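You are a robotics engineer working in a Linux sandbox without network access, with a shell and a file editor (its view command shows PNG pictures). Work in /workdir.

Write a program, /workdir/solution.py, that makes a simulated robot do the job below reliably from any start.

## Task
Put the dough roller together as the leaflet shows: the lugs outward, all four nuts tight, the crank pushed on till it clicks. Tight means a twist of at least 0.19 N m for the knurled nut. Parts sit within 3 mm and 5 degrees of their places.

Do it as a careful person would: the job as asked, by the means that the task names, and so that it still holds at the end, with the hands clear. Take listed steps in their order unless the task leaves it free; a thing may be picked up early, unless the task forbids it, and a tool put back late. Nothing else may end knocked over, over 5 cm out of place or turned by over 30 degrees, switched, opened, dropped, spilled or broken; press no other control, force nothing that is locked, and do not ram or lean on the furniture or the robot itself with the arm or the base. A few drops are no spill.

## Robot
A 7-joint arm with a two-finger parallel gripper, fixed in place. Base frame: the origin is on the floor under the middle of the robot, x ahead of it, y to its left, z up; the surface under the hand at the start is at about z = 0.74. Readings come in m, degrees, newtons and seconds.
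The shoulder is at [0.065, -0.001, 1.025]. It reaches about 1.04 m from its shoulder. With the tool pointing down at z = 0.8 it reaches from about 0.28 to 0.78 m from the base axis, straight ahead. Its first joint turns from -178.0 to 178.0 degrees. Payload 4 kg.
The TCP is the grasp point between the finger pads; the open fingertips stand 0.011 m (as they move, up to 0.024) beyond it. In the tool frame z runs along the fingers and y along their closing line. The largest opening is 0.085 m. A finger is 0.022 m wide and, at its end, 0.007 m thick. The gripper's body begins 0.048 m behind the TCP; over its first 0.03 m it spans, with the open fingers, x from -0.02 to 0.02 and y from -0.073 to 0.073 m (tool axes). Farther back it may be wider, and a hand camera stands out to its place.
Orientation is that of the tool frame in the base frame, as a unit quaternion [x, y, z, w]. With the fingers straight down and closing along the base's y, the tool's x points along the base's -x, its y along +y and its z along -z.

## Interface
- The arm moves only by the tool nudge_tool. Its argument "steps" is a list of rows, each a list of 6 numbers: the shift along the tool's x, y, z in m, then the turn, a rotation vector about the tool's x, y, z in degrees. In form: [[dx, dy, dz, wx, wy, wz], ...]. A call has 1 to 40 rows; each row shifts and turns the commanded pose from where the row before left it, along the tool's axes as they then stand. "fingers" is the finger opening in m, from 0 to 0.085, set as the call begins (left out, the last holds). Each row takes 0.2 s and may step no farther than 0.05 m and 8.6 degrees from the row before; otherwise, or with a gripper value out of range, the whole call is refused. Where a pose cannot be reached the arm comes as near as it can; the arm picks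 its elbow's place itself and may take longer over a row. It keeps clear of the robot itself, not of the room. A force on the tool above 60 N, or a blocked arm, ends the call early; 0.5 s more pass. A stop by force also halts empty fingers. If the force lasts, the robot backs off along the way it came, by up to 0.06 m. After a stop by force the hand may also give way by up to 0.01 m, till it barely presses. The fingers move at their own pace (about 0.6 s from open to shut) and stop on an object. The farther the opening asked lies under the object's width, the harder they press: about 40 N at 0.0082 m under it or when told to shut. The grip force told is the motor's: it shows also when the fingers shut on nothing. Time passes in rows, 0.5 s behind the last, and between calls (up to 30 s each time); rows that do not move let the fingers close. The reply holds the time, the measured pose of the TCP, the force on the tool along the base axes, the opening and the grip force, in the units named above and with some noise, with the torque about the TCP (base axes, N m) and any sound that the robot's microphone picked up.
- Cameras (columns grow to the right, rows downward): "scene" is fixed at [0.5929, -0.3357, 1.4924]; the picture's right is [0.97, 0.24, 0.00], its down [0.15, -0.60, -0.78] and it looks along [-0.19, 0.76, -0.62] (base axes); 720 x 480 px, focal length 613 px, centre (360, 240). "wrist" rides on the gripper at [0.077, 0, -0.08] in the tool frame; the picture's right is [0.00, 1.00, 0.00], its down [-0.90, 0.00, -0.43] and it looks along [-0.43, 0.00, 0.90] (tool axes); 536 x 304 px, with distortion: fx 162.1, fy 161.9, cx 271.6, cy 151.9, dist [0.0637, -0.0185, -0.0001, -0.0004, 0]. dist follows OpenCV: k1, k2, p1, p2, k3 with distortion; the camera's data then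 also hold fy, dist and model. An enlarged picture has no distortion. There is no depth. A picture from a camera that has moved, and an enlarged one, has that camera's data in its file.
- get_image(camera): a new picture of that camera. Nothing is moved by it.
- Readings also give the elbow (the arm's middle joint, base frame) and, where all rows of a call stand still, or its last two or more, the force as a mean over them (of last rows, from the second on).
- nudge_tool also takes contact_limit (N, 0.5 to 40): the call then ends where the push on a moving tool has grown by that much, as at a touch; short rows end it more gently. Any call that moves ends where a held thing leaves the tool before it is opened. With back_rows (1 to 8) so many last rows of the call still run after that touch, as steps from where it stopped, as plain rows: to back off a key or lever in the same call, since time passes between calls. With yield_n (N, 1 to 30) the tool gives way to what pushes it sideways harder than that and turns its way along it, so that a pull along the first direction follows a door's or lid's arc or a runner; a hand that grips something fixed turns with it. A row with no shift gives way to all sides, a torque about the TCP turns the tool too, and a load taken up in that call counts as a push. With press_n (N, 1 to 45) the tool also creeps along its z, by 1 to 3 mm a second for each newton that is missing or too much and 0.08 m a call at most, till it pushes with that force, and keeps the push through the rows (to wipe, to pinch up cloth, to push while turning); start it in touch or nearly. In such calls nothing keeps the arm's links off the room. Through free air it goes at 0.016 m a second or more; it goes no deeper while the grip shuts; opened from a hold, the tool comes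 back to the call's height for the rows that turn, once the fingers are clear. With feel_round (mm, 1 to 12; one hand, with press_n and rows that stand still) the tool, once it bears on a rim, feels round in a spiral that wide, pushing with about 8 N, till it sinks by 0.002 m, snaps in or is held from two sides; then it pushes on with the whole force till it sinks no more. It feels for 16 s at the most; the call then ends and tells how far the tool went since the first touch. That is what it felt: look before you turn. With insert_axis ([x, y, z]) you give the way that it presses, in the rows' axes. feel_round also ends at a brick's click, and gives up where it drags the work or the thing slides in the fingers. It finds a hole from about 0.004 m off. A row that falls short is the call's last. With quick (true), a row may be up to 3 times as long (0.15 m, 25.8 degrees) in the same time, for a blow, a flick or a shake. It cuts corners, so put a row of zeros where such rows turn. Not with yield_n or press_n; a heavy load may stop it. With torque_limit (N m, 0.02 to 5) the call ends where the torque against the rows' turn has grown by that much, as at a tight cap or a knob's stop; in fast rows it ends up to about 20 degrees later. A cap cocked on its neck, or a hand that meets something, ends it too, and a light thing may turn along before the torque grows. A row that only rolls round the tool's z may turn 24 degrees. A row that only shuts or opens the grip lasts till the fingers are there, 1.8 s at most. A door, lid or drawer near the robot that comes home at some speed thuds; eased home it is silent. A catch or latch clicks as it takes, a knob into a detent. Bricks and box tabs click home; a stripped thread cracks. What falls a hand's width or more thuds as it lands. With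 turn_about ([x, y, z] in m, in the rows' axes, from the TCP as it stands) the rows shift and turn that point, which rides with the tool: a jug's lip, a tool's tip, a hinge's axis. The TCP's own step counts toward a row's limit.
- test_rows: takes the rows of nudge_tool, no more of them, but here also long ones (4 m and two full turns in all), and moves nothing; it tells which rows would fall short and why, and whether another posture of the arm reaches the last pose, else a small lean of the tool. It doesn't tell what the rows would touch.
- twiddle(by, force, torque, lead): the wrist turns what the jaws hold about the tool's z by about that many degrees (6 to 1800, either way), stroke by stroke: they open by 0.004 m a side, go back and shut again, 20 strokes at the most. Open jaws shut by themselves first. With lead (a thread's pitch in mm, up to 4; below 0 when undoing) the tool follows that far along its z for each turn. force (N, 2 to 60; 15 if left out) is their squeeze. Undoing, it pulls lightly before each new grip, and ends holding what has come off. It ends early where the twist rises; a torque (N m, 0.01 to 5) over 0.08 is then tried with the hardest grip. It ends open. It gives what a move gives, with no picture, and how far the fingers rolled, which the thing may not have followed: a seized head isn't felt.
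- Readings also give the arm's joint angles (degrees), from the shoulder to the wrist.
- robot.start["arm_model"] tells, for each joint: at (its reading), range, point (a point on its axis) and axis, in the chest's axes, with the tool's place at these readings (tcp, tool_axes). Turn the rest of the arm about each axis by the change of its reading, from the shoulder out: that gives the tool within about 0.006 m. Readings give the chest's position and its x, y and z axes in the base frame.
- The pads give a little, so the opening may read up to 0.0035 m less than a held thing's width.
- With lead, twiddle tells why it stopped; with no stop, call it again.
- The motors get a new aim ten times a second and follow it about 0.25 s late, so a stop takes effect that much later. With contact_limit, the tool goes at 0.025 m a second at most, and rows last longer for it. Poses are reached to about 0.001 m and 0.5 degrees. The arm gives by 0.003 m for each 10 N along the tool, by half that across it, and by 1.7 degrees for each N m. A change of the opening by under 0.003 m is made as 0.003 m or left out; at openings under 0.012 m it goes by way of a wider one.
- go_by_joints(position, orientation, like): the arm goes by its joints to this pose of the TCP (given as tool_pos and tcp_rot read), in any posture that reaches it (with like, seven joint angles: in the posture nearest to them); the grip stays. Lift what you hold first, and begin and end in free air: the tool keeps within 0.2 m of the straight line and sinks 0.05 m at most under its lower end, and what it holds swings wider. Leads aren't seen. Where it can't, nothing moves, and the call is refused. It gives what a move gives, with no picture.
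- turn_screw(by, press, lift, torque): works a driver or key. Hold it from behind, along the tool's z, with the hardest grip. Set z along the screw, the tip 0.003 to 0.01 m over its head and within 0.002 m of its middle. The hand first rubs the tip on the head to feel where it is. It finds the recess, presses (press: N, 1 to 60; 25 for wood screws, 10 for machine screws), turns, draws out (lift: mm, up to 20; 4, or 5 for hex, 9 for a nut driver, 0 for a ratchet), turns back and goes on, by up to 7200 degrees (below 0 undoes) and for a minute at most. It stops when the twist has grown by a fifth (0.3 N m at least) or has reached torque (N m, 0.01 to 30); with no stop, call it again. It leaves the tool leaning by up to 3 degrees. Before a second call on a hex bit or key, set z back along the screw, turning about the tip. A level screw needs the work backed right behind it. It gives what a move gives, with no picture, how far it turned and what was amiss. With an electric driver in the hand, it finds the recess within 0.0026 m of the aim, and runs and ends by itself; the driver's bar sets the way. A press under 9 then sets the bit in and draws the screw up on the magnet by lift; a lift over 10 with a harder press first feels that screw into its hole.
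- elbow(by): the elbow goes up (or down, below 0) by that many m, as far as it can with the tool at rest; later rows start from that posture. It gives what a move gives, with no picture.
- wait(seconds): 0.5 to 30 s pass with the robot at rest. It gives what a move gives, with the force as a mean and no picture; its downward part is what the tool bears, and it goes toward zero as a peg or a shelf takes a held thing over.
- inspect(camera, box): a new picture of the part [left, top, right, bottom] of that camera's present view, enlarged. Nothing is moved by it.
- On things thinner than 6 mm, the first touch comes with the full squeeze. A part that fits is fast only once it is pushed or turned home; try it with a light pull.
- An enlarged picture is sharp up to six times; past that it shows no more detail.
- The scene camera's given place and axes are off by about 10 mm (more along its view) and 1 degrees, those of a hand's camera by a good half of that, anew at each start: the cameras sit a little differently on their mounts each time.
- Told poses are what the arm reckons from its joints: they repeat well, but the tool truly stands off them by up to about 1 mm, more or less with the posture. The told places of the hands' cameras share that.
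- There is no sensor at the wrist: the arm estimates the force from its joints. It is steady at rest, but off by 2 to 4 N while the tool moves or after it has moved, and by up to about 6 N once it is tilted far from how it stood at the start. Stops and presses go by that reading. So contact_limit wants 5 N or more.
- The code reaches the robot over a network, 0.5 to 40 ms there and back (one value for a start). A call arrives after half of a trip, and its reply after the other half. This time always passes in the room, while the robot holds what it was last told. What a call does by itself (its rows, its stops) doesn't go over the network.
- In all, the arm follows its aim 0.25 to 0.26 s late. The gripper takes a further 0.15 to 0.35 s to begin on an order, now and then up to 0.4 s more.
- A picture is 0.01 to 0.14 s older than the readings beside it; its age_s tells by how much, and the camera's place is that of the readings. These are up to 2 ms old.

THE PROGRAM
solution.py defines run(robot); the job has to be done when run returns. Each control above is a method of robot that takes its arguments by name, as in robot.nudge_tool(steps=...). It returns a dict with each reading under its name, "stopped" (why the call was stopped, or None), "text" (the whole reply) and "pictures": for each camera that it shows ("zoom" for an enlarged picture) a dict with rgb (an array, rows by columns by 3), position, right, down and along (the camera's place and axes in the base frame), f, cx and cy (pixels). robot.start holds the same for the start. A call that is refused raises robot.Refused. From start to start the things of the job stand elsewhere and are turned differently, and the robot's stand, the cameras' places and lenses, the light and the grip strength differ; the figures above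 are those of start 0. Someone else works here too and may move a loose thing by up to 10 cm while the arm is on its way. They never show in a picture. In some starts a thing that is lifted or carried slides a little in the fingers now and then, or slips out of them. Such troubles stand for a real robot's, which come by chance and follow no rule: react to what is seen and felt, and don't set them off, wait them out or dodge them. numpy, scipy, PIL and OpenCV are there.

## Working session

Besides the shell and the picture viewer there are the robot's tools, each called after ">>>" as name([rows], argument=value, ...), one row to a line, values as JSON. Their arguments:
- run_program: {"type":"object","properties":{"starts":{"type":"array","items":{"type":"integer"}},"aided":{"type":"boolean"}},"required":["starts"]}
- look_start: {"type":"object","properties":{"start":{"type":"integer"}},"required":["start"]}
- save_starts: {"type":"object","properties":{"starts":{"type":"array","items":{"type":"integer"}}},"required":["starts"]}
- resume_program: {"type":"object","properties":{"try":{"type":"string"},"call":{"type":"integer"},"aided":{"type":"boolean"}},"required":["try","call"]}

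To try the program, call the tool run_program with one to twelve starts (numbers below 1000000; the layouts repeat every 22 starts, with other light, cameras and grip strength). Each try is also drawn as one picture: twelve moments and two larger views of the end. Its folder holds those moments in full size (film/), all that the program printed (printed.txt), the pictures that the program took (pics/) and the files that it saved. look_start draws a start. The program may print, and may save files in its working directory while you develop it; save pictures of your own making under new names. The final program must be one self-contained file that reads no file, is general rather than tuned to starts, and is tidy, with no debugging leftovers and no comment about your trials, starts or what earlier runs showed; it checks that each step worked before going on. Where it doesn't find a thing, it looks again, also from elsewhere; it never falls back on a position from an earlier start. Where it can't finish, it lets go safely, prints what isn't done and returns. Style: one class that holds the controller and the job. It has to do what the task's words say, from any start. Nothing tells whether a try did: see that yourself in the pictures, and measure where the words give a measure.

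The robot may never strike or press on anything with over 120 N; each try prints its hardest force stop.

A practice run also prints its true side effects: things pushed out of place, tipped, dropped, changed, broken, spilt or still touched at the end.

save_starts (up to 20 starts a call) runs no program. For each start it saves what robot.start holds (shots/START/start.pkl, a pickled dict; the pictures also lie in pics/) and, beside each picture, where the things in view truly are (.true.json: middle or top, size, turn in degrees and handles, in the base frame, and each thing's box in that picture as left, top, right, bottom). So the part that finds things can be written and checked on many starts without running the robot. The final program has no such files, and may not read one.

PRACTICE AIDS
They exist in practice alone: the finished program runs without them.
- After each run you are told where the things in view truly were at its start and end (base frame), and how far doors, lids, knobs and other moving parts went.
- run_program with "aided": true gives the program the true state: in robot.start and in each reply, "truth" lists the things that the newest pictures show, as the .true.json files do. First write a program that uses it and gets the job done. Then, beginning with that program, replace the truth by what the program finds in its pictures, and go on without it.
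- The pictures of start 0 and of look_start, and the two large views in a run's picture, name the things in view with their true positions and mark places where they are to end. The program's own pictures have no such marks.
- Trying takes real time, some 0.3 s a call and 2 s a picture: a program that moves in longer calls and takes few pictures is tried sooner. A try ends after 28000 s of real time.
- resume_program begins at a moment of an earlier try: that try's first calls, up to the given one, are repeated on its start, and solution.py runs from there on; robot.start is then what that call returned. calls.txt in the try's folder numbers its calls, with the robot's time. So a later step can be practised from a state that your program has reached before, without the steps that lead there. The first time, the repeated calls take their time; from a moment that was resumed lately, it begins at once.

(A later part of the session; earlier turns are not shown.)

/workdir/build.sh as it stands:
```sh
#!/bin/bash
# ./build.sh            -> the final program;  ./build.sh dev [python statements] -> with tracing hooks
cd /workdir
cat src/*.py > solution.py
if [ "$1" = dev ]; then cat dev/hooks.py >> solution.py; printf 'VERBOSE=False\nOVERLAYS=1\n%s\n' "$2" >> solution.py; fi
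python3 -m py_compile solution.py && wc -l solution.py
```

```bash
cd /workdir && sed -n 471,900p src/f_job.py
```

```text
                close.insert(0, self.picture_for([kind], spot))
        if close:
            self.recognise([kind], spot, close)

    def add(self, part):
        """Enters a part in the list of loose ones; under a roller, looks for the cradle."""
        if any(item.kind == part.kind and gap(item.pose, part.pose)[0] < 0.003 for item in self.loose):
            return
        middle = carry(part.pose, part.shape.middle)
        self.loose = [item for item in self.loose
                      if np.linalg.norm(carry(item.pose, item.shape.middle) - middle) > 0.02] + [part]
        self.ground.append(middle[:2])
        if part.kind in ROLLERS and abs(part.pose[2, 3] - self.table - CRADLE_AXIS * MM) < 0.003:
            view = self.picture(self.around(middle, 0.17))
            under = shift(*part.pose[:2, 3], self.table) @ turn("z", heading(part.pose[:3, 0]))
            pose, mark = max((fit_lying(shape_of("cradle"), under @ shift(0, side * CRADLE_LANE * MM), [view],
                                        np.array([3, 2, 1]) * MM) for side in (-1, 1)), key=lambda fit: fit[1])
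            if mark > 0.3 or not any(item.kind == "cradle" for item in self.fixed):
                self.fixed = [item for item in self.fixed if item.kind != "cradle"] + [thing("cradle", pose)]

    def scan(self):
        """Brings the list of loose parts up to date with a wide picture, which it gives.

        After a mishap, parts may lie any way up and are left to the closer look of a search.
        """
        view = self.picture()
        self.loose = [part for part in self.loose if not is_missing(part.shape, part.pose, view)]
        for colour, least, most, kinds in PATCHES if self.mishap is None else ():
            tried = []
            while True:
                view.blockers = [view.hand] + self.obstacles()
                spots = [spot for spot, area in blobs(view, colour, self.table + 0.015)
                         if least < area < most and self.within_range(spot, view, tried)]
                if not spots:
                    break
                tried.append(spots[0])
                self.recognise(kinds, spots[0], [self.picture_for(kinds, spots[0])])
        return view

    def within_range(self, spot, view, tried):
        return (np.linalg.norm(spot - self.frame.pose[:3, 3]) < 0.75 and np.linalg.norm(spot - view.pose[:3, 3]) < 0.62
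                and all(np.linalg.norm(spot - other) > 0.025 for other in tried))

    def missing(self):
        """The kinds of which not all parts have been found."""
        known = [item.kind for item in self.fixed + self.loose]
        return [kind for kind in STEPS if known.count(kind) < len(seats_for(kind))]

    def search(self):
        """Looks over the table from one station after another, till no part is missing."""
        self.leave()
        self.set_fingers(85)
        stations = list(carry(self.frame.pose, [(x, y, 0) for x, y in STATIONS]))
        for spin in (0, 80, -80):
            tried = {kind: [] for kind in STEPS}
            for station in stations if self.mishap is None else [self.mishap] + stations:
                if self.missing() and self.go_and_face(station, 0.42, spin=spin):
                    view = self.scan()
                    for kind in self.missing() if self.mishap is not None else ():
                        self.follow_up(kind, view, tried[kind])
            if self.mishap is None:
                self.mishap = stations[0]
        self.unfound = set(self.missing())
        if not self.unfound:
            self.mishap = None

    def follow_up(self, kind, view, tried):
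        """Looks closely at the patches in a wide picture that might be a missing part, the likeliest first."""
        colour, least, most, _ = next(patch for patch in PATCHES if kind in patch[3])
        view.blockers = [view.hand] + self.obstacles()
        middle, eye = self.frame.pose[:3, 3], view.pose[:3, 3]
        spots = [spot for bare, reach in ((0.1, np.inf), (0, 0.3))
                 for spot, area in blobs(view, colour, self.table + 0.01, bare=bare)
                 if 0.5 * least < area < 3 * most and np.linalg.norm(spot - middle) < reach]
        for spot in sorted(spots, key=lambda spot: np.linalg.norm(spot - self.mishap)):
            if kind in self.missing() and self.within_range(spot, view, tried):
                tried.append(spot)
                self.look_closely(kind, np.linspace(spot, spot + (eye - spot) * 0.2 / (eye - spot)[2], 50))

    def sight_lying(self, part):
        """Measures a lying part from close by; tells whether it is still there."""
        middle = carry(part.pose, part.shape.middle)
        view = self.picture(carry(part.pose, part.shape.vertices) * 1.4 - 0.4 * middle)
        view.blockers = [view.hand] + self.obstacles(part)
        pose, mark = fit_lying(part.shape, part.pose, [view], np.array([4, 3, 2, 1, 0.6]) * MM)
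        poses = [shift(*middle) @ turn("z", yaw) @ shift(*-middle) @ part.pose for yaw in range(-12, 13, 4)]
        other, other_mark = locate(part.shape, [view], poses, 0.02, 0.0008, tries=1)[0]
        part.pose = other if other_mark > mark + 0.03 else pose
        return max(mark, other_mark) > 0.35

    def sight_held(self, also=np.zeros((0, 3))):
        """Measures how the held part sits in the fingers, where it may have slid; gives the picture.

        A part that cannot be made out there counts as askew.
        """
        part = self.held
        corners = carry(self.tool @ inverse(part.grip.pose), part.shape.vertices)
        view = self.picture(np.vstack([corners * 1.3 - 0.3 * corners.mean(0), also]))
        pivot = shift(z=(5 + finger_rise(part.grip.width)) * MM)

        def place(x, view):
            return view.tool @ pivot @ twist(x) @ inverse(pivot) @ inverse(part.grip.pose), view.pose

        near, wide = np.array([[0.001, 0.0001, 0.001, 0.0005, 0.02, 0.0005], [0.005, 0.0001, 0.005, 0.0005, 0.15, 0.0005]])
        x, share, _ = fit_edges(part.shape, [view], place, near, np.array([2, 1.5, 1, 0.5, 0.4]) * MM)
        for across, along, pitch in SLIDES:
            other, other_share, _ = fit_edges(part.shape, [view], place, wide, np.array([4, 2.5, 1.5, 0.8, 0.4]) * MM,
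                                              [across * MM, 0, along * MM, 0, np.radians(pitch), 0], most=200)
            if other_share > share + 0.04:
                x, share = other, other_share
        part.askew = share < 0.25
        if not part.askew:
            part.grip.pose = inverse(place(x, view)[0]) @ view.tool
        view.blockers.append((part.shape, view.tool @ inverse(part.grip.pose)))
        return view

    def sight_frame(self, view):
        """The frame's pose as this picture has it."""
        def place(x, view):
            return self.frame.pose @ twist(x), view.pose

        view.blockers = [entry for entry in view.blockers if entry[0] is not self.frame.shape]
        x, _, _ = fit_edges(self.frame.shape, [view], place, [0.0007] * 3 + [0.001] * 3, np.array([2, 1, 0.6, 0.4]) * MM)
        return place(x, view)[0]

    def sight_put(self, put):
        """Corrects the tool's pose at the seat by a picture of both the held part and the frame."""
        part = self.held
        mouth = carry(self.tool @ inverse(part.grip.pose), part.shape.middle) - 0.01 * unit(put.goal.entry)
        view = self.sight_held(self.around(mouth, 0.035))
        put.tool = self.sight_frame(view) @ inverse(self.frame.pose) @ put.place @ part.grip.pose

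    def sight_seated(self, kind, put):
        """The part that is in this seat or on its way in, if there is one."""
        shape, seat, back = shape_of(kind), put.goal.seat, unit(put.goal.entry)
        poses = [seat @ twin for twin in twins(kind)] if kind == "crank" else [seat]
        corners = np.vstack([carry(pose, shape.vertices) for pose in poses])
        view = self.picture(np.vstack([corners, self.around(corners.mean(0) + 0.005 * back, 0.045)]))
        seen = self.sight_frame(view) @ inverse(self.frame.pose)
        view.blockers = [view.hand] + [(other, seen @ pose) for other, pose in self.obstacles()]
        pose = max(poses, key=lambda pose: colour_match(shape, seen @ pose, view))
        spread = [0.002 if kind in ROLLERS else 0.0003, 0.0003, 0.0003, 0.1 if kind == "crank" else 0.005, 0.005, 0.005, 0.002]
        best, least = None, 0.3
        for short in np.arange(0, np.linalg.norm(put.goal.entry), 0.004):
            def place(x, view, short=short):
                return seen @ shift(*back * (short + x[6])) @ pose @ twist(x[:6]), view.pose

            x, share, count = fit_edges(shape, [view], place, spread, np.array([2.5, 1.5, 1, 0.5]) * MM, most=200)
            mark = np.sqrt(share * colour_match(shape, place(x, view)[0], view)) * count / (count + 10)
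            if mark > least:
                best, least = thing(kind, inverse(seen) @ place(x, view)[0]), mark + 0.05
        return best

    # ------------------------------------------------------------ handling

    def grasp(self, part, call):
        """Goes the last stretch down to a part and shuts the fingers on it."""
        grip, way = call.grip, call.empty
        tool = part.pose @ grip.pose
        self.way = [tool, tool @ inverse(way[0]) @ way[1]] + way[2:]
        self.move([self.way[1]])
        self.move([tool], 0.005, contact_limit=8)
        self.set_fingers(0)
        if abs(self.reply["opening"] / MM - grip.width + 1) > 3:
            self.set_fingers(call.opening)
            raise RuntimeError(f"the fingers did not close on the {part.kind} as they should")
        miss = inverse(tool) @ self.tool
        sits = twist(np.r_[miss[:3, 3], rotation_vector(miss)] * (1, 0, 1, 0, 1, 0))
        part.grip, self.held = Record(pose=grip.pose @ sits, width=grip.width), part

    def pick(self, plan):
        """Takes up a part as planned; tells whether it was still there to be taken."""
        part, call = plan.part, plan.pick
        self.fly(call.empty)
        if self.reply["opening"] < 0.08:
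            self.set_fingers(85)
        known = list(self.loose)
        self.scan()
        if list(map(id, known)) != list(map(id, self.loose)):
            return False
        self.set_fingers(call.opening)
        self.descend(call.empty)
        there = self.sight_lying(part)
        distance, angle = gap(part.pose, call.place)
        if there and (distance > 0.005 or angle > 5 and part.kind != "nut"):
            return False
        self.loose = [item for item in self.loose if item is not part]
        if there:
            if part.kind == "nut":
                part.pose[:3, :3] = call.place[:3, :3]
            self.grasp(part, call)
            self.way = [self.tool, part.pose @ inverse(call.place) @ call.loaded[1]] + call.loaded[2:]
            self.leave()
        else:
            self.mishap = part.pose[:3, 3]
        return there

    def release(self, put):
        """Opens the fingers a little and draws them off the part."""
        self.held = None
        self.way = [pose @ inverse(put.empty[0]) @ self.tool for pose in put.empty]
        self.set_fingers(put.opening)
        self.move([self.way[1]], 0.01)

    def set_down(self, goals):
        """Sets the held part down at the first of these goals that its grip allows, or else anyhow."""
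        part, self.put = self.held, None
        put = next(filter(None, (self.plan_put(part, part.grip, goal) for goal in goals + [self.rest_goal(part)])), None)
        if put is None:
            raise RuntimeError(f"there is no way to set the {part.kind} down")
        self.fly(put.loaded)
        self.descend(put.loaded)
        self.follow([shift(z=-0.004) @ put.tool], 0.003, contact_limit=6)
        part.pose, part.askew, part.regrips = put.goal.pose, False, part.regrips + 1
        self.loose.append(part)
        self.release(put)

    def take(self, kind, seat):
        """Ends with a part of this kind in the hand, in a grip that suits the seat."""
        for _ in range(12):
            if set(self.missing()) - (self.unfound - {kind}):
                self.search()
            plan = self.choose(kind, seat)
            if plan is None:
                break
            if self.pick(plan):
                if plan.final:
                    return
                self.sight_held()
                self.set_down([plan.goal])
        raise LookupError(f"no {kind} was found that could be taken")

    def line_up(self, seat):
        """Brings the held part before the mouth of its seat; tells whether its grip allows that."""
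        part = self.held
        self.sight_held()
        if part.askew:
            return False
        for _ in range(4):
            put = self.plan_put(part, part.grip, seat)
            if put is None:
                return False
            self.put, seat, entry, planned = put, [put.goal], put.goal.entry, put.tool
            self.go_before(put.loaded)
            self.sight_put(put)
            distance, angle = gap(put.tool, planned)
            if distance < 0.0025 and angle < 2:
                self.way = put.loaded = [put.tool, shift(*entry) @ put.tool] + put.loaded[2:]
                self.settle(put.loaded[1], unit(entry))
                return True
        raise RuntimeError(f"the {part.kind} does not keep still in the fingers")

    def short_of(self, put):
        return (self.tool[:3, 3] - put.tool[:3, 3]) @ unit(put.goal.entry)

    def slide_in(self, put, rest=0.0):
        """Moves the part along its way in till it bears, with no more than rest left; feels round if it catches."""
        back = unit(put.goal.entry)
        end = shift(*back * (rest - 0.003)) @ put.tool
        outward = put.place[:3, 0] * (self.held.kind in BLOCKS) * 0.8 * MM
        for attempt in range(4):
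            if attempt == 1:
                self.follow([shift(*back * (self.short_of(put) + 0.002) + outward) @ put.tool], 0.002)
                end = shift(*outward) @ end
            elif attempt == 2:
                self.read(self.robot.nudge_tool(steps=[[0.0] * 6] * 3, press_n=8, feel_round=3,
                                                insert_axis=(-back @ self.tool[:3, :3]).tolist()))
                end = shift(*back * (rest - 0.003 - self.short_of(put))) @ self.tool
            if self.short_of(put) > rest - 0.001:
                self.follow([end], 0.004, contact_limit=6)
            if self.short_of(put) < rest + 0.0015:
                return
        raise RuntimeError(f"the {self.held.kind} did not go in")

    def bed_roller(self, put):
        """Lays the roller into its bearings, midway between them, so that the next blocks pass its ends."""
        self.slide_in(put)
        self.sight_put(put)
        axis = self.frame.pose[:3, 0]
        for _ in range(6):
            if abs((self.tool[:3, 3] - put.tool[:3, 3]) @ axis - 0.2 * MM) < 0.35 * MM:
                break
            bedded = shift(*axis * 0.2 * MM) @ put.tool
            self.move([shift(z=0.004) @ bedded, bedded], 0.002)

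    def twiddle(self, degrees, torque):
        """Turns the nut on; tells whether its twist rose to this torque."""
        stop = self.read(self.robot.twiddle(by=degrees, force=15, torque=torque, lead=PITCH / MM))
        self.way = [pose @ inverse(self.put.empty[0]) @ self.tool for pose in self.put.empty]
        if stop and "torque asked" not in stop:
            raise RuntimeError(f"the nut could not be turned ({stop})")
        return bool(stop)

    def screw_down(self, put):
        """Sets the nut on its thread and turns it till it twice resists with well over the twist called tight."""
        if self.short_of(put) > THREAD + 0.0015:
            self.slide_in(put, THREAD)
        self.held, stops = None, 0
        for _ in range(7):
            if self.twiddle(1080, 0.3):
                stops += 1 + self.twiddle(90, 0.45)
            if stops >= 2:
                return
            if self.short_of(put) < -0.003:
                break
        raise RuntimeError("the nut did not get tight")

    def push(self, way, force):
        """Moves slowly this way till the force has grown by so much; tells whether it did."""
        return bool(self.follow([shift(*way * (6 + force) * MM) @ self.tool], 1.2 * MM, contact_limit=force))

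    def press_on(self, put):
        """Pushes the crank on till it clicks, tries it with a light pull and pushes it home again."""
        back = unit(put.goal.entry)
        self.clicked = False
        self.slide_in(put, 0.004)
        for force in (8, 16, 28, 40):
            self.push(-back, force)
            if self.clicked:
                break
        else:
            self.read(self.robot.nudge_tool(steps=[[0.0] * 6] * 10, press_n=45,
                                            insert_axis=(-back @ self.tool[:3, :3]).tolist()))
            self.follow([put.tool], 0.003)
        fast = self.push(back, 6) and self.short_of(put) < 0.005
        self.push(-back, min(40, force + 4))
        if not self.clicked and not (fast and self.short_of(put) < 0.001):
            raise RuntimeError("the crank did not click home")

    def check_seat(self, kind, driven):
        """Looks whether a part sits in the seat last aimed at; takes hold of one that is only on its way in."""
        put = self.put
        self.set_fingers(put.opening)
        if gap(self.tool, put.empty[1])[0] > 0.02:
            self.go_before(put.empty)
        part = self.sight_seated(kind, put)
        if part is None:
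            self.put = None
            return False
        back = unit(put.goal.entry)
        short = (part.pose[:3, 3] - put.goal.seat[:3, 3]) @ back
        if driven and short < 0.002 and (kind != "nut" or short > -0.002):
            part.pose[:3, 3] = put.goal.seat[:3, 3]
            self.fixed.append(part)
            return True
        part.pose = shift(*back * short) @ put.goal.seat
        self.grasp(part, put)
        self.way = put.loaded
        if kind == "nut" and short < -0.002:
            part.grip.pose = shift(z=0.0208) @ turn("x", 180) @ part.grip.pose
            raise RuntimeError("the nut is upside down")
        return False

    def fit(self, kind, pose, entry):
        """Puts one part into its seat, and sees that it is there."""
        insert = {"nut": self.screw_down, "crank": self.press_on, "driving roller": self.bed_roller,
                  "idle roller": self.bed_roller}.get(kind, self.slide_in)
        self.put, driven = None, False
        for attempt in range(10):
            seat = self.seat_goal(kind, pose @ turn("x", 11.25 * attempt * (kind == "idle roller")), entry)
            try:
                at_seat = self.put and not self.held
                if at_seat and self.check_seat(kind, driven or insert == self.slide_in):
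                    return
                driven = False
                if not self.held:
                    at_seat = False
                    self.take(kind, seat)
                if at_seat or self.line_up(seat):
                    insert(self.put)
                    driven = True
                    self.release(self.put)
                else:
                    self.set_down(self.regrip_goals(self.held, seat))
            except (RuntimeError, self.robot.Refused) as trouble:
                print(f"{kind}: {trouble}")
                self.back_out()
        raise LookupError(f"no way was found to fit the {kind}")

    def let_go(self):
        """Puts down what the hand holds: at a free spot, else on whatever lies under it."""
        try:
            self.set_down([])
        except (RuntimeError, self.robot.Refused) as trouble:
            print(f"letting go: {trouble}")
            self.back_out()
        if self.held:
            self.held, self.way = None, []
            self.follow([shift(z=self.table - self.tool[2, 3]) @ self.tool], contact_limit=6)
            self.set_fingers(self.reply["opening"] / MM + 12)

    def run(self):
        try:
            self.find_frame()
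            for kind in STEPS:
                for pose, entry in seats_for(kind):
                    self.fit(kind, pose, entry)
            print("The dough roller is put together.")
        except (LookupError, RuntimeError, self.robot.Refused) as trouble:
            fitted = [item.kind for item in self.fixed]
            left = {kind: len(seats_for(kind)) - fitted.count(kind) for kind in STEPS}
            print(f"Not finished: {trouble}. Still to fit:",
                  ", ".join(f"{count} x {kind}" for kind, count in left.items() if count))
            if self.held:
                self.let_go()
        self.back_out()


def run(robot):
    DoughRollerJob(robot).run()
```

```bash
cd /workdir && cat dev/hooks.py; cat dev/log.sh; cat dev/sub.py
```

```text
# ================================================================ development hooks (never in the final program)
import time as _time, pickle as _pickle
from PIL import Image as _Image
_KIND={'brass bush':'bush','spacer block':'spacer','pressure block':'pressure block','knurled nut':'nut','bearing bridge':'bridge','crank':'crank','driving roller':'driving roller','idle roller':'idle roller'}
_S=Record(n=0,pics=0,job=None,truth=[],depth=0,fits=[])
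import builtins as _b
_LOG=[None]
def _p(*a):
    if _LOG[0] is None: _LOG[0]=open('log.txt','w')
    _b.print(f'[{_S.n:3d}|{_S.pics:3d}]'+' '*_S.depth,*a,flush=True,file=_LOG[0])
def print(*a,**k):
    _p('!!',*a); _b.print(f'[{_S.n}|{_S.pics}]',*[str(x)[:160] for x in a],flush=True)
def _r(v,k=1): return np.round(np.asarray(v,float),k).tolist()
def _inframe(pose):
    r=inverse(_S.job.frame.pose)@pose
    return f'{_r(r[:3,3]*1000)} yaw {heading(r[:3,0]):.1f} tilt {angle_between(r[:3,2],UP):.1f}'
def _desc(tool):
    j=posture(_S.job.arm,tool); z=_S.job.frame.pose[:3,:3].T@-tool[:3,2]
    return f"lean {angle_between(tool[:3,2],-UP):.0f}>{heading(z):.0f} j4 {j[3]:.0f} j7 {j[6]:.0f}"
def _overlay(view,items,name):
    im=view.rgb.copy()
    for sh,pose in items:
        b=view.blockers; view.blockers=[e for e in b if e[0] is not sh]
        e=visible_edges(sh,pose,view,300); view.blockers=b
        for p,o in zip(e.pixels,e.outline):
            cv2.circle(im,(int(round(p[0]*16)),int(round(p[1]*16))),12,(255,0,255) if o else (0,255,255),-1,cv2.LINE_AA,4)
    _Image.fromarray(im).save(f'o{_S.pics:03d}_{name}.jpg',quality=88)
class _Spy:
    def __init__(s,robot): s.r=robot; s.start=robot.start; s.Refused=robot.Refused
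    def __getattr__(s,name):
        f=getattr(s.r,name)
        def call(**k):
            _S.n+=1
            try: r=f(**k)
            except Exception as e:
                _p('REFUSED',name,e); raise
            if r.get('pictures'): _S.pics+=1
            if r.get('truth'): _S.truth=r['truth']
            o={a:b for a,b in k.items() if a not in('steps','position','orientation','like','camera','box')}
            odd=[l for l in r['text'].split('\n') if l.split(':')[0] not in ('clock','tool_pos','tcp_rot','wrist_force','mean force','torque','opening','grip_force','joint angles','elbow','chest position','chest axes',"joints allow a turn about the tool's z of") and l.strip() and not l.startswith('truth')]
            if name in('nudge_tool','go_by_joints','twiddle','wait') and (VERBOSE or r['stopped'] or name=='twiddle' or 'heard' in r['text'] or 'press_n' in o):
                _p('   .',name,len(k.get('steps',[])),{a:(_r(b,3)) for a,b in o.items()},'t',r['clock'],'F',r['wrist_force'],'T',r['torque'],'op',r['opening'],r['grip_force'],'j',_r(r['joint angles'],0),'|',' / '.join(odd).split('; the commanded')[0].replace('the force on the tool changed by as much as was asked','touch')[:300])
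            return r
        return call
def _wrap(name,after=None,before=None):
    f=getattr(DoughRollerJob,name)
    def g(self,*a,**k):
        _S.job=self
        if before: before(self,*a,**k)
        t=_time.process_time()
        r=f(self,*a,**k)
        _S.cpu=_time.process_time()-t
        if after: after(self,r,*a,**k)
        return r
    setattr(DoughRollerJob,name,g)
_fe=fit_edges
def fit_edges(*a,**k):
    r=_fe(*a,**k); _S.fit=r; _S.fits.append(r); _S.views=a[1]; return r
_fl=fit_lying
def fit_lying(*a,**k):
    r=_fl(*a,**k); _S.mark=r[1]; _S.__dict__.setdefault('lmarks',[]).append(round(r[1],2)); return r
_lo=locate
def locate(shape,views,*a,**k):
    r=_lo(shape,views,*a,**k); _S.__dict__.setdefault('marks',[]).append([round(q[1],2) for q in r[:3]]); _S.view=views[0]; return r
def _vs_truth(part):
    c=carry(part.pose,part.shape.middle)
    T=[t for t in _S.truth if _KIND.get(t['name'])==part.kind]
    if not T: return ''
    t=min(T,key=lambda t:np.linalg.norm(c-t['centre'])); return f"err {_r((c-t['centre'])*1000)} yaw {heading(part.pose[:3,0]):.1f} vs {t['yaw']} tilt {t['tilt']}"
def _cal(self,r,rough):
    _p('calibrated',len(_S.views),'views share',round(_S.fit[1],2),'frame',_r(self.frame.pose[:3,3],4),round(heading(self.frame.pose[:3,0]),2),'x',_r(_S.fit[0]*1000))
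    for i,v in enumerate(_S.views): _overlay(v,[(self.frame.shape,self.frame.pose)],f'cal{i}')
_wrap('calibrate',_cal)
def _id(self,r,kinds,middle,views):
    r=_S.added
    _p('recognise',len(views),kinds,_r(carry(inverse(self.frame.pose),middle)*1000,0),_S.marks,'->',r and (r.kind,_inframe(r.pose),_vs_truth(r)),f'{_S.cpu:.1f}s')
    if r and (OVERLAYS>1 or len(views)>1):
        for i,v in enumerate(views): _overlay(v,[(r.shape,r.pose)],f'id{i}')
_wrap('add',None,lambda self,part:setattr(_S,'added',part))
_wrap('recognise',_id,lambda *a:(setattr(_S,'marks',[]),setattr(_S,'added',None)))
_wrap('scan',lambda self,r:(_S.pre_scan!=len(self.loose) or self.missing()) and _p('scan',_S.pre_scan,'->',len(self.loose),'missing',self.missing()),lambda self:setattr(_S,'pre_scan',len(self.loose)))
_wrap('search',lambda self,r:_p('searched; unfound',self.unfound,[(t.kind,_inframe(t.pose)) for t in self.fixed if t.kind in ('cradle','leaflet')]),lambda self:_p('search',self.missing(),'mishap',self.mishap is not None and _r(carry(inverse(self.frame.pose),self.mishap)*1000,0)))
_wrap('set_down',lambda self,r,goals:_p('set down',self.loose[-1].kind,_inframe(self.loose[-1].pose),_desc(self.way[0])))
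def _ch(self,r,kind,seat):
    _p('choose',kind,r and f"{'seat' if r.final else 'STAGE'} w{r.grip.width:.0f} cost {r.cost:.0f} at {_inframe(r.part.pose)} {_desc(r.pick.tool)}",f'{_S.cpu:.1f}s')
_wrap('choose',_ch)
def _sl(self,r,part):
    _p('sight_lying',r,_S.lmarks,_inframe(part.pose),_vs_truth(part)); _overlay(_S.views[0],[(part.shape,part.pose)],'lying')
_wrap('sight_lying',_sl,lambda *a:setattr(_S,'lmarks',[]))
def _sh(self,r,*a):
    pose=r.tool@inverse(self.held.grip.pose); d=inverse(self.held.grip.pose)@_S.pre_grip; m=carry(inverse(self.held.grip.pose),self.held.shape.middle)-carry(inverse(_S.pre_grip),self.held.shape.middle)
    _p('sight_held share',round(_S.fits[0][1],2),round(max(f[1] for f in _S.fits),2),_S.fits[0][2],'moved',_r(m*1000,1),round(np.degrees(rotation_vector(d)[1]),1),f'{_S.cpu:.1f}s',_inframe(pose),_vs_truth(Record(kind=self.held.kind,shape=self.held.shape,pose=pose)))
    if not a: _overlay(r,[(self.held.shape,pose)],'held')
def _shb(self,*a): _S.pre_grip=self.held.grip.pose; _S.fits=[]
_wrap('sight_held',_sh,_shb)
def _ss(self,r,kind,put):
    _p('sight_seated',kind,[round(float(f[1]),2) for f in _S.fits[1:]][:8],r and (_r(self.frame.pose[:3,:3].T@(r.pose[:3,3]-put.goal.seat[:3,3])*1000,2),round(colour_match(r.shape,r.pose,_S.views[0]),2),_vs_truth(r)))
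    _overlay(_S.views[0],[(shape_of(kind),r.pose if r else put.goal.seat)],'seated')
_wrap('sight_seated',_ss,lambda *a:setattr(_S,'fits',[]))
_wrap('bed_roller',lambda self,r,put:_p('bedded off',_r(self.frame.pose[:3,:3].T@(self.tool[:3,3]-put.tool[:3,3])*1000,2)))
def _sf(self,r,view):
    _p('sight_frame share',round(_S.fit[1],2),_S.fit[2],'x',_r(_S.fit[0]*1000,2))
    if self.held: _overlay(view,[(self.frame.shape,r),(self.held.shape,view.tool@inverse(self.held.grip.pose))],'frame')
_wrap('sight_frame',_sf)
_wrap('settle',lambda self,r,pose,back:_p('settled',_r(self.frame.pose[:3,:3].T@(self.tool[:3,3]-pose[:3,3])*1000,2),round(gap(self.tool,pose)[1],2),_desc(pose)))
_wrap('short_of',lambda self,r,put:_S.__dict__.get('last_short')!=_S.n and (setattr(_S,'last_short',_S.n) or 1) and _p('short',round(r*1000,2),'off',_r(self.frame.pose[:3,:3].T@(self.tool[:3,3]-put.tool[:3,3])*1000,2),'F',_r(self.frame.pose[:3,:3].T@self.reply['wrist_force'])))
_wrap('fit',lambda self,r,kind,*a:_p('== fitted',kind,'clock',self.reply['clock']))
_S.states={}
def _pic(self,view,points=None):
    _S.states[_S.pics]=dict(pose=view.pose,tool=view.tool,opening=round(self.held.grip.width if self.held else self.reply['opening']/MM),table_colour=self.table_colour,table=self.table,
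        fixed=[(t.kind,t.pose) for t in self.fixed],loose=[(t.kind,t.pose) for t in self.loose],held=self.held and (self.held.kind,self.held.grip.pose,self.held.grip.width))
_wrap('picture',_pic)
_wrap('recognise',lambda self,r,*a:_S.states[_S.pics].update(call=('recognise',a[:2],len(a[2]))))
_wrap('sight_lying',None,lambda self,part:setattr(_S,'pre',(part.kind,part.pose)))
_wrap('sight_lying',lambda self,r,part:_S.states[_S.pics].update(call=('lying',_S.pre)))
_wrap('move',lambda self,r,poses,*a,**k:VERBOSE and len(a) and a[0]==0.002 and _p('  miss',_r(self.frame.pose[:3,:3].T@(self.tool[:3,3]-poses[-1][:3,3])*1000,2),round(gap(self.tool,poses[-1])[1],2)))
_run=run
def run(robot):
    t=_time.time()
    try: _run(_Spy(robot))
    except Exception as e:
        import traceback; _p(traceback.format_exc()); print('CRASH',repr(e),traceback.extract_tb(e.__traceback__)[-1][1:3])
    finally: _pickle.dump(_S.states,open('states.pkl','wb')); print('END wall',round(_time.time()-t),'cpu',round(_time.process_time()),'fitted',len([t for t in _S.job.fixed if t.kind in STEPS]),'clock',_S.job.reply['clock'])

def _odd(r): return ' / '.join(l for l in r['text'].split('\n') if l.split(':')[0] not in ('clock','tool_pos','tcp_rot','wrist_force','mean force','torque','opening','grip_force','joint angles','elbow','chest position','chest axes',"joints allow a turn about the tool's z of") and l.strip() and not l.startswith('truth'))
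def _show(j,tag):
    F=inverse(j.frame.pose); t=F@j.tool; r=j.reply
    _p('X',tag,'t',r['clock'],'pos',np.round(t[:3,3]*1000,2).tolist(),'yaw',round(heading(t[:3,1]),1),'lean',round(angle_between(t[:3,2],-UP),2),'F',np.round(F[:3,:3]@r['wrist_force'],1).tolist(),'T',r['torque'],'op',r['opening'],'|',_odd(r)[:300])
def _truth(j,name):
    r=j.robot.get_image(camera='wrist')
    for t in r.get('truth',[]):
        if name in t['name']: _p('X   truth',t['name'],np.round(carry(inverse(j.frame.pose),t['centre'])*1000,1).tolist(),t['yaw'],t['tilt'])
#!/bin/bash
# log.sh RUN : the trace without routine lines
d=$(ls -d /workdir/runs/$1* | head -1); f=$d/log.txt; [ -f $f ] || f=$d/printed.txt
grep -v -E '    \. .*\| $|-> None|scan changed False' $f | sed 's/np.float32(\([^)]*\))/\1/g' | cut -c1-${2:-210}
def sub(path, pairs):
    s=open('/workdir/'+path).read()
    for a,b in pairs:
        assert s.count(a)==1,(s.count(a),a)
        s=s.replace(a,b)
    open('/workdir/'+path,'w').write(s)
def cut(path, a, b, new):
    """replaces from a up to (not including) b"""
    s=open('/workdir/'+path).read()
    assert s.count(a)==1,(s.count(a),a)
    i=s.index(a); j=s.index(b,i+1) if b else len(s)
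    open('/workdir/'+path,'w').write(s[:i]+new+s[j:])
```

```bash
cd /workdir && ./build.sh dev
```

```text
1922 solution.py
```

>>> run_program(starts=[8,9,18,12,13,14], aided=true)

```text
start 8: the program ran to its end; ended at 1898 s after 613 calls; force stops 0; side effects: none; picture: runs/018_start8/film.png
truly, at the start (base frame, m): brass bush middle [0.633, 0.058, 0.75], turned 110.0 degrees; brass bush middle [0.36, 0.166, 0.75], turned 122.0 degrees; spacer block middle [0.496, 0.113, 0.763], turned -16.0 degrees; spacer block middle [0.568, -0.006, 0.763], turned 67.0 degrees; pressure block middle [0.639, 0.383, 0.75], turned -32.0 degrees; pressure block middle [0.557, 0.19, 0.75], turned -55.0 degrees; driving roller middle [0.273, 0.569, 0.774], turned -132.0 degrees; idle roller middle [0.319, 0.648, 0.774], turned -132.0 degrees; bearing bridge middle [0.178, 0.47, 0.746], turned -74.0 degrees; bearing bridge middle [0.241, 0.271, 0.746], turned 47.0 degrees; knurled nut middle [0.538, 0.412, 0.748], turned -121.0 degrees; knurled nut middle [0.587, 0.234, 0.748], turned -39.0 degrees; knurled nut middle [0.51, 0.486, 0.748], turned 109.0 degrees; knurled nut middle [0.502, 0.017, 0.748], turned 138.0 degrees; crank middle [0.757, 0.165, 0.752], turned 12.0 degrees
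truly, at the end (base frame, m): brass bush middle [0.378, 0.386, 0.82], turned 135.0 degrees; brass bush middle [0.528, 0.236, 0.82], turned -45.0 degrees; spacer block middle [0.527, 0.236, 0.853], turned -45.0 degrees; spacer block middle [0.377, 0.386, 0.853], turned 135.0 degrees; pressure block middle [0.378, 0.386, 0.886], turned 135.0 degrees; pressure block middle [0.527, 0.236, 0.886], turned -44.0 degrees; driving roller middle [0.465, 0.299, 0.829], turned -135.0 degrees; idle roller middle [0.453, 0.31, 0.875], turned -135.0 degrees; bearing bridge middle [0.384, 0.38, 0.902], turned -45.0 degrees; bearing bridge middle [0.522, 0.242, 0.902], turned -45.0 degrees; knurled nut middle [0.542, 0.263, 0.916], turned 45.0 degrees; knurled nut middle [0.501, 0.222, 0.916], turned 40.0 degrees; knurled nut middle [0.364, 0.359, 0.916], turned 108.0 degrees; knurled nut middle [0.405, 0.4, 0.916], turned -115.0 degrees; crank middle [0.58, 0.191, 0.797], turned 45.0 degrees
[228|73] idle roller: the idle roller did not go in
[340|103] bridge: the bridge has left the fingers
[341|103] backing out: the hand did not get where it was to go (stopped in row 1: the held thing left the tool; the commanded pose is now the measured one)
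[566|152] crank: the hand did not get where it was to go (stopped in row 12: the force on the tool changed by as much as was asked; the commanded pose now lies on the row
[612|171] The dough roller is put together.
[613|171] END wall 2264 cpu 113 fitted 15 clock 1898.4

start 9: the program ran to its end; ended at 2059 s after 625 calls; force stops 0; side effects: none; picture: runs/018_start9/film.png
truly, at the start (base frame, m): brass bush middle [0.33, 0.316, 0.75], turned -89.0 degrees; brass bush middle [0.663, -0.033, 0.75], turned 20.0 degrees; spacer block middle [0.446, 0.006, 0.763], turned -166.0 degrees; spacer block middle [0.76, 0.237, 0.763], turned 79.0 degrees; pressure block middle [0.314, 0.181, 0.75], turned -129.0 degrees; pressure block middle [0.475, 0.125, 0.75], turned 48.0 degrees; driving roller middle [0.406, 0.613, 0.774], turned -177.0 degrees; idle roller middle [0.495, 0.636, 0.774], turned -177.0 degrees; bearing bridge middle [0.304, 0.785, 0.746], turned 154.0 degrees; bearing bridge middle [0.31, 0.565, 0.746], turned -64.0 degrees; knurled nut middle [0.352, 0.117, 0.748], turned 71.0 degrees; knurled nut middle [0.673, 0.293, 0.748], turned -176.0 degrees; knurled nut middle [0.639, 0.173, 0.748], turned -116.0 degrees; knurled nut middle [0.374, 0.44, 0.748], turned -122.0 degrees; crank middle [0.573, 0.017, 0.752], turned 1.0 degrees
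truly, at the end (base frame, m): brass bush middle [0.44, 0.194, 0.82], turned -90.0 degrees; brass bush middle [0.44, 0.406, 0.82], turned 90.0 degrees; spacer block middle [0.44, 0.406, 0.853], turned 90.0 degrees; spacer block middle [0.44, 0.194, 0.853], turned -90.0 degrees; pressure block middle [0.44, 0.406, 0.886], turned 90.0 degrees; pressure block middle [0.44, 0.194, 0.886], turned -90.0 degrees; driving roller middle [0.44, 0.283, 0.829], turned 180.0 degrees; idle roller middle [0.44, 0.3, 0.875], turned -180.0 degrees; bearing bridge middle [0.44, 0.203, 0.902], turned 89.0 degrees; bearing bridge middle [0.44, 0.398, 0.902], turned -90.0 degrees; knurled nut middle [0.411, 0.203, 0.916], turned 134.0 degrees; knurled nut middle [0.411, 0.397, 0.916], turned 50.0 degrees; knurled nut middle [0.469, 0.397, 0.916], turned -40.0 degrees; knurled nut middle [0.469, 0.203, 0.916], turned 135.0 degrees; crank middle [0.446, 0.126, 0.797], turned 0.0 degrees
[174|66] bush: the bush has left the fingers
[198|71] driving roller: there is no way to set the driving roller down
[430|117] nut: the nut has left the fingers
[624|159] The dough roller is put together.
[625|159] END wall 2443 cpu 100 fitted 15 clock 2058.5

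start 18: the program ran to its end; ended at 2086 s after 700 calls; force stops 0; side effects: none; picture: runs/018_start18/film.png
truly, at the start (base frame, m): brass bush middle [0.478, 0.2, 0.75], turned -19.0 degrees; brass bush middle [0.558, -0.007, 0.75], turned 6.0 degrees; spacer block middle [0.759, 0.209, 0.763], turned 136.0 degrees; spacer block middle [0.688, -0.011, 0.763], turned -159.0 degrees; pressure block middle [0.583, 0.16, 0.75], turned 36.0 degrees; pressure block middle [0.415, 0.056, 0.75], turned -130.0 degrees; driving roller middle [0.511, 0.587, 0.774], turned -179.0 degrees; idle roller middle [0.601, 0.607, 0.774], turned -179.0 degrees; bearing bridge middle [0.411, 0.472, 0.746], turned -179.0 degrees; bearing bridge middle [0.469, 0.365, 0.746], turned 5.0 degrees; knurled nut middle [0.417, 0.232, 0.748], turned 105.0 degrees; knurled nut middle [0.482, 0.289, 0.748], turned 33.0 degrees; knurled nut middle [0.693, 0.203, 0.748], turned 4.0 degrees; knurled nut middle [0.719, 0.275, 0.748], turned 100.0 degrees; crank middle [0.731, 0.093, 0.752], turned -7.0 degrees
truly, at the end (base frame, m): brass bush middle [0.59, 0.244, 0.82], turned -90.0 degrees; brass bush middle [0.59, 0.456, 0.82], turned 90.0 degrees; spacer block middle [0.59, 0.456, 0.853], turned 90.0 degrees; spacer block middle [0.59, 0.244, 0.853], turned -90.0 degrees; pressure block middle [0.59, 0.244, 0.886], turned -90.0 degrees; pressure block middle [0.59, 0.456, 0.886], turned 90.0 degrees; driving roller middle [0.59, 0.332, 0.829], turned 180.0 degrees; idle roller middle [0.589, 0.35, 0.875], turned 180.0 degrees; bearing bridge middle [0.59, 0.448, 0.902], turned 90.0 degrees; bearing bridge middle [0.59, 0.253, 0.902], turned -90.0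 degrees; knurled nut middle [0.561, 0.447, 0.916], turned 180.0 degrees; knurled nut middle [0.619, 0.447, 0.916], turned 49.0 degrees; knurled nut middle [0.561, 0.253, 0.916], turned 30.0 degrees; knurled nut middle [0.619, 0.253, 0.916], turned 69.0 degrees; crank middle [0.591, 0.175, 0.796], turned 0.0 degrees
[103|42] bush: the bush has left the fingers
[397|111] nut: the nut could not be turned (the grip shut on nothing)
[407|112] nut: the nut could not be turned (the grip shut on nothing)
[417|113] nut: the nut could not be turned (the grip shut on nothing)
[610|159] crank: the hand did not get where it was to go (stopped in row 11: the force on the tool changed by as much as was asked; the commanded pose now lies on the row
[633|168] crank: the hand did not get where it was to go (stopped in row 10: the force on the tool changed by as much as was asked; the commanded pose now lies on the row
[656|177] crank: the hand did not get where it was to go (stopped in row 11: the force on the tool changed by as much as was asked; the commanded pose now lies on the row
[699|189] The dough roller is put together.
[700|189] END wall 2315 cpu 222 fitted 15 clock 2086.4

start 12: the program ran to its end; ended at 1779 s after 543 calls; force stops 0; side effects: none; picture: runs/018_start12/film.png
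truly, at the start (base frame, m): brass bush middle [0.656, -0.064, 0.75], turned 2.0 degrees; brass bush middle [0.564, 0.186, 0.75], turned -161.0 degrees; spacer block middle [0.693, 0.221, 0.763], turned 7.0 degrees; spacer block middle [0.623, 0.413, 0.763], turned -22.0 degrees; pressure block middle [0.587, 0.271, 0.75], turned -164.0 degrees; pressure block middle [0.656, 0.099, 0.75], turned -103.0 degrees; driving roller middle [0.154, 0.562, 0.774], turned -141.0 degrees; idle roller middle [0.212, 0.634, 0.774], turned -141.0 degrees; bearing bridge middle [0.24, 0.241, 0.746], turned -110.0 degrees; bearing bridge middle [0.297, 0.301, 0.746], turned -151.0 degrees; knurled nut middle [0.43, 0.52, 0.748], turned -58.0 degrees; knurled nut middle [0.351, 0.528, 0.748], turned -115.0 degrees; knurled nut middle [0.579, 0.488, 0.748], turned -63.0 degrees; knurled nut middle [0.495, 0.175, 0.748], turned 44.0 degrees; crank middle [0.734, 0.36, 0.752], turned 27.0 degrees
truly, at the end (base frame, m): brass bush middle [0.492, 0.272, 0.82], turned -45.0 degrees; brass bush middle [0.342, 0.421, 0.82], turned 135.0 degrees; spacer block middle [0.492, 0.271, 0.853], turned -45.0 degrees; spacer block middle [0.342, 0.422, 0.853], turned 135.0 degrees; pressure block middle [0.493, 0.271, 0.886], turned -45.0 degrees; pressure block middle [0.342, 0.421, 0.886], turned 135.0 degrees; driving roller middle [0.43, 0.334, 0.829], turned -135.0 degrees; idle roller middle [0.417, 0.346, 0.875], turned -135.0 degrees; bearing bridge middle [0.486, 0.277, 0.902], turned -45.0 degrees; bearing bridge middle [0.349, 0.416, 0.902], turned 135.0 degrees; knurled nut middle [0.506, 0.298, 0.916], turned -15.0 degrees; knurled nut middle [0.369, 0.435, 0.916], turned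 -66.0 degrees; knurled nut middle [0.465, 0.257, 0.916], turned -14.0 degrees; knurled nut middle [0.328, 0.394, 0.916], turned 134.0 degrees; crank middle [0.543, 0.225, 0.797], turned 45.0 degrees
[542|143] The dough roller is put together.
[543|143] END wall 2067 cpu 110 fitted 15 clock 1778.6

start 13: the program ran to its end; ended at 2033 s after 715 calls; force stops 0; side effects: none; picture: runs/018_start13/film.png
truly, at the start (base frame, m): brass bush middle [0.411, 0.009, 0.75], turned -165.0 degrees; brass bush middle [0.595, -0.231, 0.75], turned -89.0 degrees; spacer block middle [0.752, 0.15, 0.763], turned 56.0 degrees; spacer block middle [0.734, -0.083, 0.763], turned -152.0 degrees; pressure block middle [0.772, 0.014, 0.75], turned -29.0 degrees; pressure block middle [0.841, -0.239, 0.75], turned 89.0 degrees; driving roller middle [0.495, 0.274, 0.774], turned -166.0 degrees; idle roller middle [0.578, 0.314, 0.774], turned -166.0 degrees; bearing bridge middle [0.374, 0.242, 0.746], turned 31.0 degrees; bearing bridge middle [0.722, 0.342, 0.746], turned -26.0 degrees; knurled nut middle [0.419, 0.464, 0.748], turned 145.0 degrees; knurled nut middle [0.364, 0.445, 0.748], turned -175.0 degrees; knurled nut middle [0.413, -0.298, 0.748], turned -84.0 degrees; knurled nut middle [0.621, -0.117, 0.748], turned -15.0 degrees; crank middle [0.718, -0.207, 0.752], turned 32.0 degrees; roller cradle middle [0.533, 0.303, 0.758], turned -76.0 degrees
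truly, at the end (base frame, m): brass bush middle [0.59, -0.056, 0.82], turned -90.0 degrees; spacer block middle [0.59, -0.056, 0.853], turned -90.0 degrees; pressure block middle [0.59, -0.056, 0.886], turned -91.0 degrees; pressure block middle [0.59, 0.156, 0.886], turned 90.0 degrees; driving roller middle [0.59, 0.032, 0.829], turned 180.0 degrees; idle roller middle [0.59, 0.049, 0.875], turned 180.0 degrees; bearing bridge middle [0.591, -0.048, 0.902], turned -90.0 degrees; bearing bridge middle [0.591, 0.147, 0.902], turned -90.0 degrees; knurled nut middle [0.561, -0.047, 0.916], turned 152.0 degrees; knurled nut middle [0.561, 0.147, 0.916], turned -170.0 degrees; knurled nut middle [0.619, 0.147, 0.916], turned 25.0 degrees; knurled nut middle [0.619, -0.047, 0.916], turned 46.0 degrees; crank middle [0.591, -0.125, 0.796], turned 0.0 degrees
[280|86] pressure block: the pressure block has left the fingers
[586|149] crank: the hand did not get where it was to go (stopped in row 10: the force on the tool changed by as much as was asked; the commanded pose now lies on the row
[608|157] crank: the hand did not get where it was to go (stopped in row 10: the force on the tool changed by as much as was asked; the commanded pose now lies on the row
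[629|164] crank: the hand did not get where it was to go (stopped in row 11: the force on the tool changed by as much as was asked; the commanded pose now lies on the row
[653|174] crank: the hand did not get where it was to go (stopped in row 10: the force on the tool changed by as much as was asked; the commanded pose now lies on the row
[674|181] crank: the hand did not get where it was to go (stopped in row 11: the force on the tool changed by as much as was asked; the commanded pose now lies on the row
[714|192] The dough roller is put together.
[715|192] END wall 2143 cpu 123 fitted 15 clock 2032.8

start 14: the program ran to its end; ended at 1890 s after 627 calls; force stops 0; side effects: none; picture: runs/018_start14/film.png
truly, at the start (base frame, m): brass bush middle [0.695, -0.124, 0.75], turned -178.0 degrees; brass bush middle [0.713, 0.173, 0.75], turned 87.0 degrees; spacer block middle [0.674, 0.236, 0.763], turned 160.0 degrees; spacer block middle [0.626, -0.024, 0.763], turned 173.0 degrees; pressure block middle [0.639, 0.074, 0.75], turned -170.0 degrees; pressure block middle [0.6, 0.135, 0.75], turned -69.0 degrees; driving roller middle [0.283, 0.555, 0.774], turned -139.0 degrees; idle roller middle [0.338, 0.629, 0.774], turned -139.0 degrees; bearing bridge middle [0.086, 0.586, 0.746], turned 42.0 degrees; bearing bridge middle [0.266, 0.344, 0.746], turned -8.0 degrees; knurled nut middle [0.461, 0.2, 0.748], turned 130.0 degrees; knurled nut middle [0.373, 0.183, 0.748], turned -89.0 degrees; knurled nut middle [0.484, 0.485, 0.748], turned 32.0 degrees; knurled nut middle [0.36, 0.391, 0.748], turned 47.0 degrees; crank middle [0.815, 0.336, 0.752], turned 48.0 degrees
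truly, at the end (base frame, m): brass bush middle [0.599, 0.236, 0.82], turned -45.0 degrees; spacer block middle [0.598, 0.236, 0.853], turned -45.0 degrees; pressure block middle [0.599, 0.236, 0.886], turned -45.0 degrees; driving roller middle [0.536, 0.299, 0.829], turned -135.0 degrees; idle roller middle [0.524, 0.311, 0.875], turned -135.0 degrees; bearing bridge middle [0.455, 0.381, 0.902], turned -45.0 degrees; bearing bridge middle [0.592, 0.243, 0.902], turned -45.0 degrees; knurled nut middle [0.612, 0.263, 0.916], turned -138.0 degrees; knurled nut middle [0.475, 0.4, 0.916], turned -24.0 degrees; knurled nut middle [0.571, 0.222, 0.916], turned 20.0 degrees; knurled nut middle [0.434, 0.359, 0.916], turned 18.0 degrees; crank middle [0.65, 0.19, 0.797], turned 45.0 degrees
[525|140] crank: the hand did not get where it was to go (stopped in row 11: the force on the tool changed by as much as was asked; the commanded pose now lies on the row
[546|147] crank: the hand did not get where it was to go (stopped in row 10: the force on the tool changed by as much as was asked; the commanded pose now lies on the row
[567|154] crank: the hand did not get where it was to go (stopped in row 11: the force on the tool changed by as much as was asked; the commanded pose now lies on the row
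[588|161] crank: the hand did not get where it was to go (stopped in row 11: the force on the tool changed by as much as was asked; the commanded pose now lies on the row
[626|171] The dough roller is put together.
[627|171] END wall 2095 cpu 110 fitted 15 clock 1890.4
```

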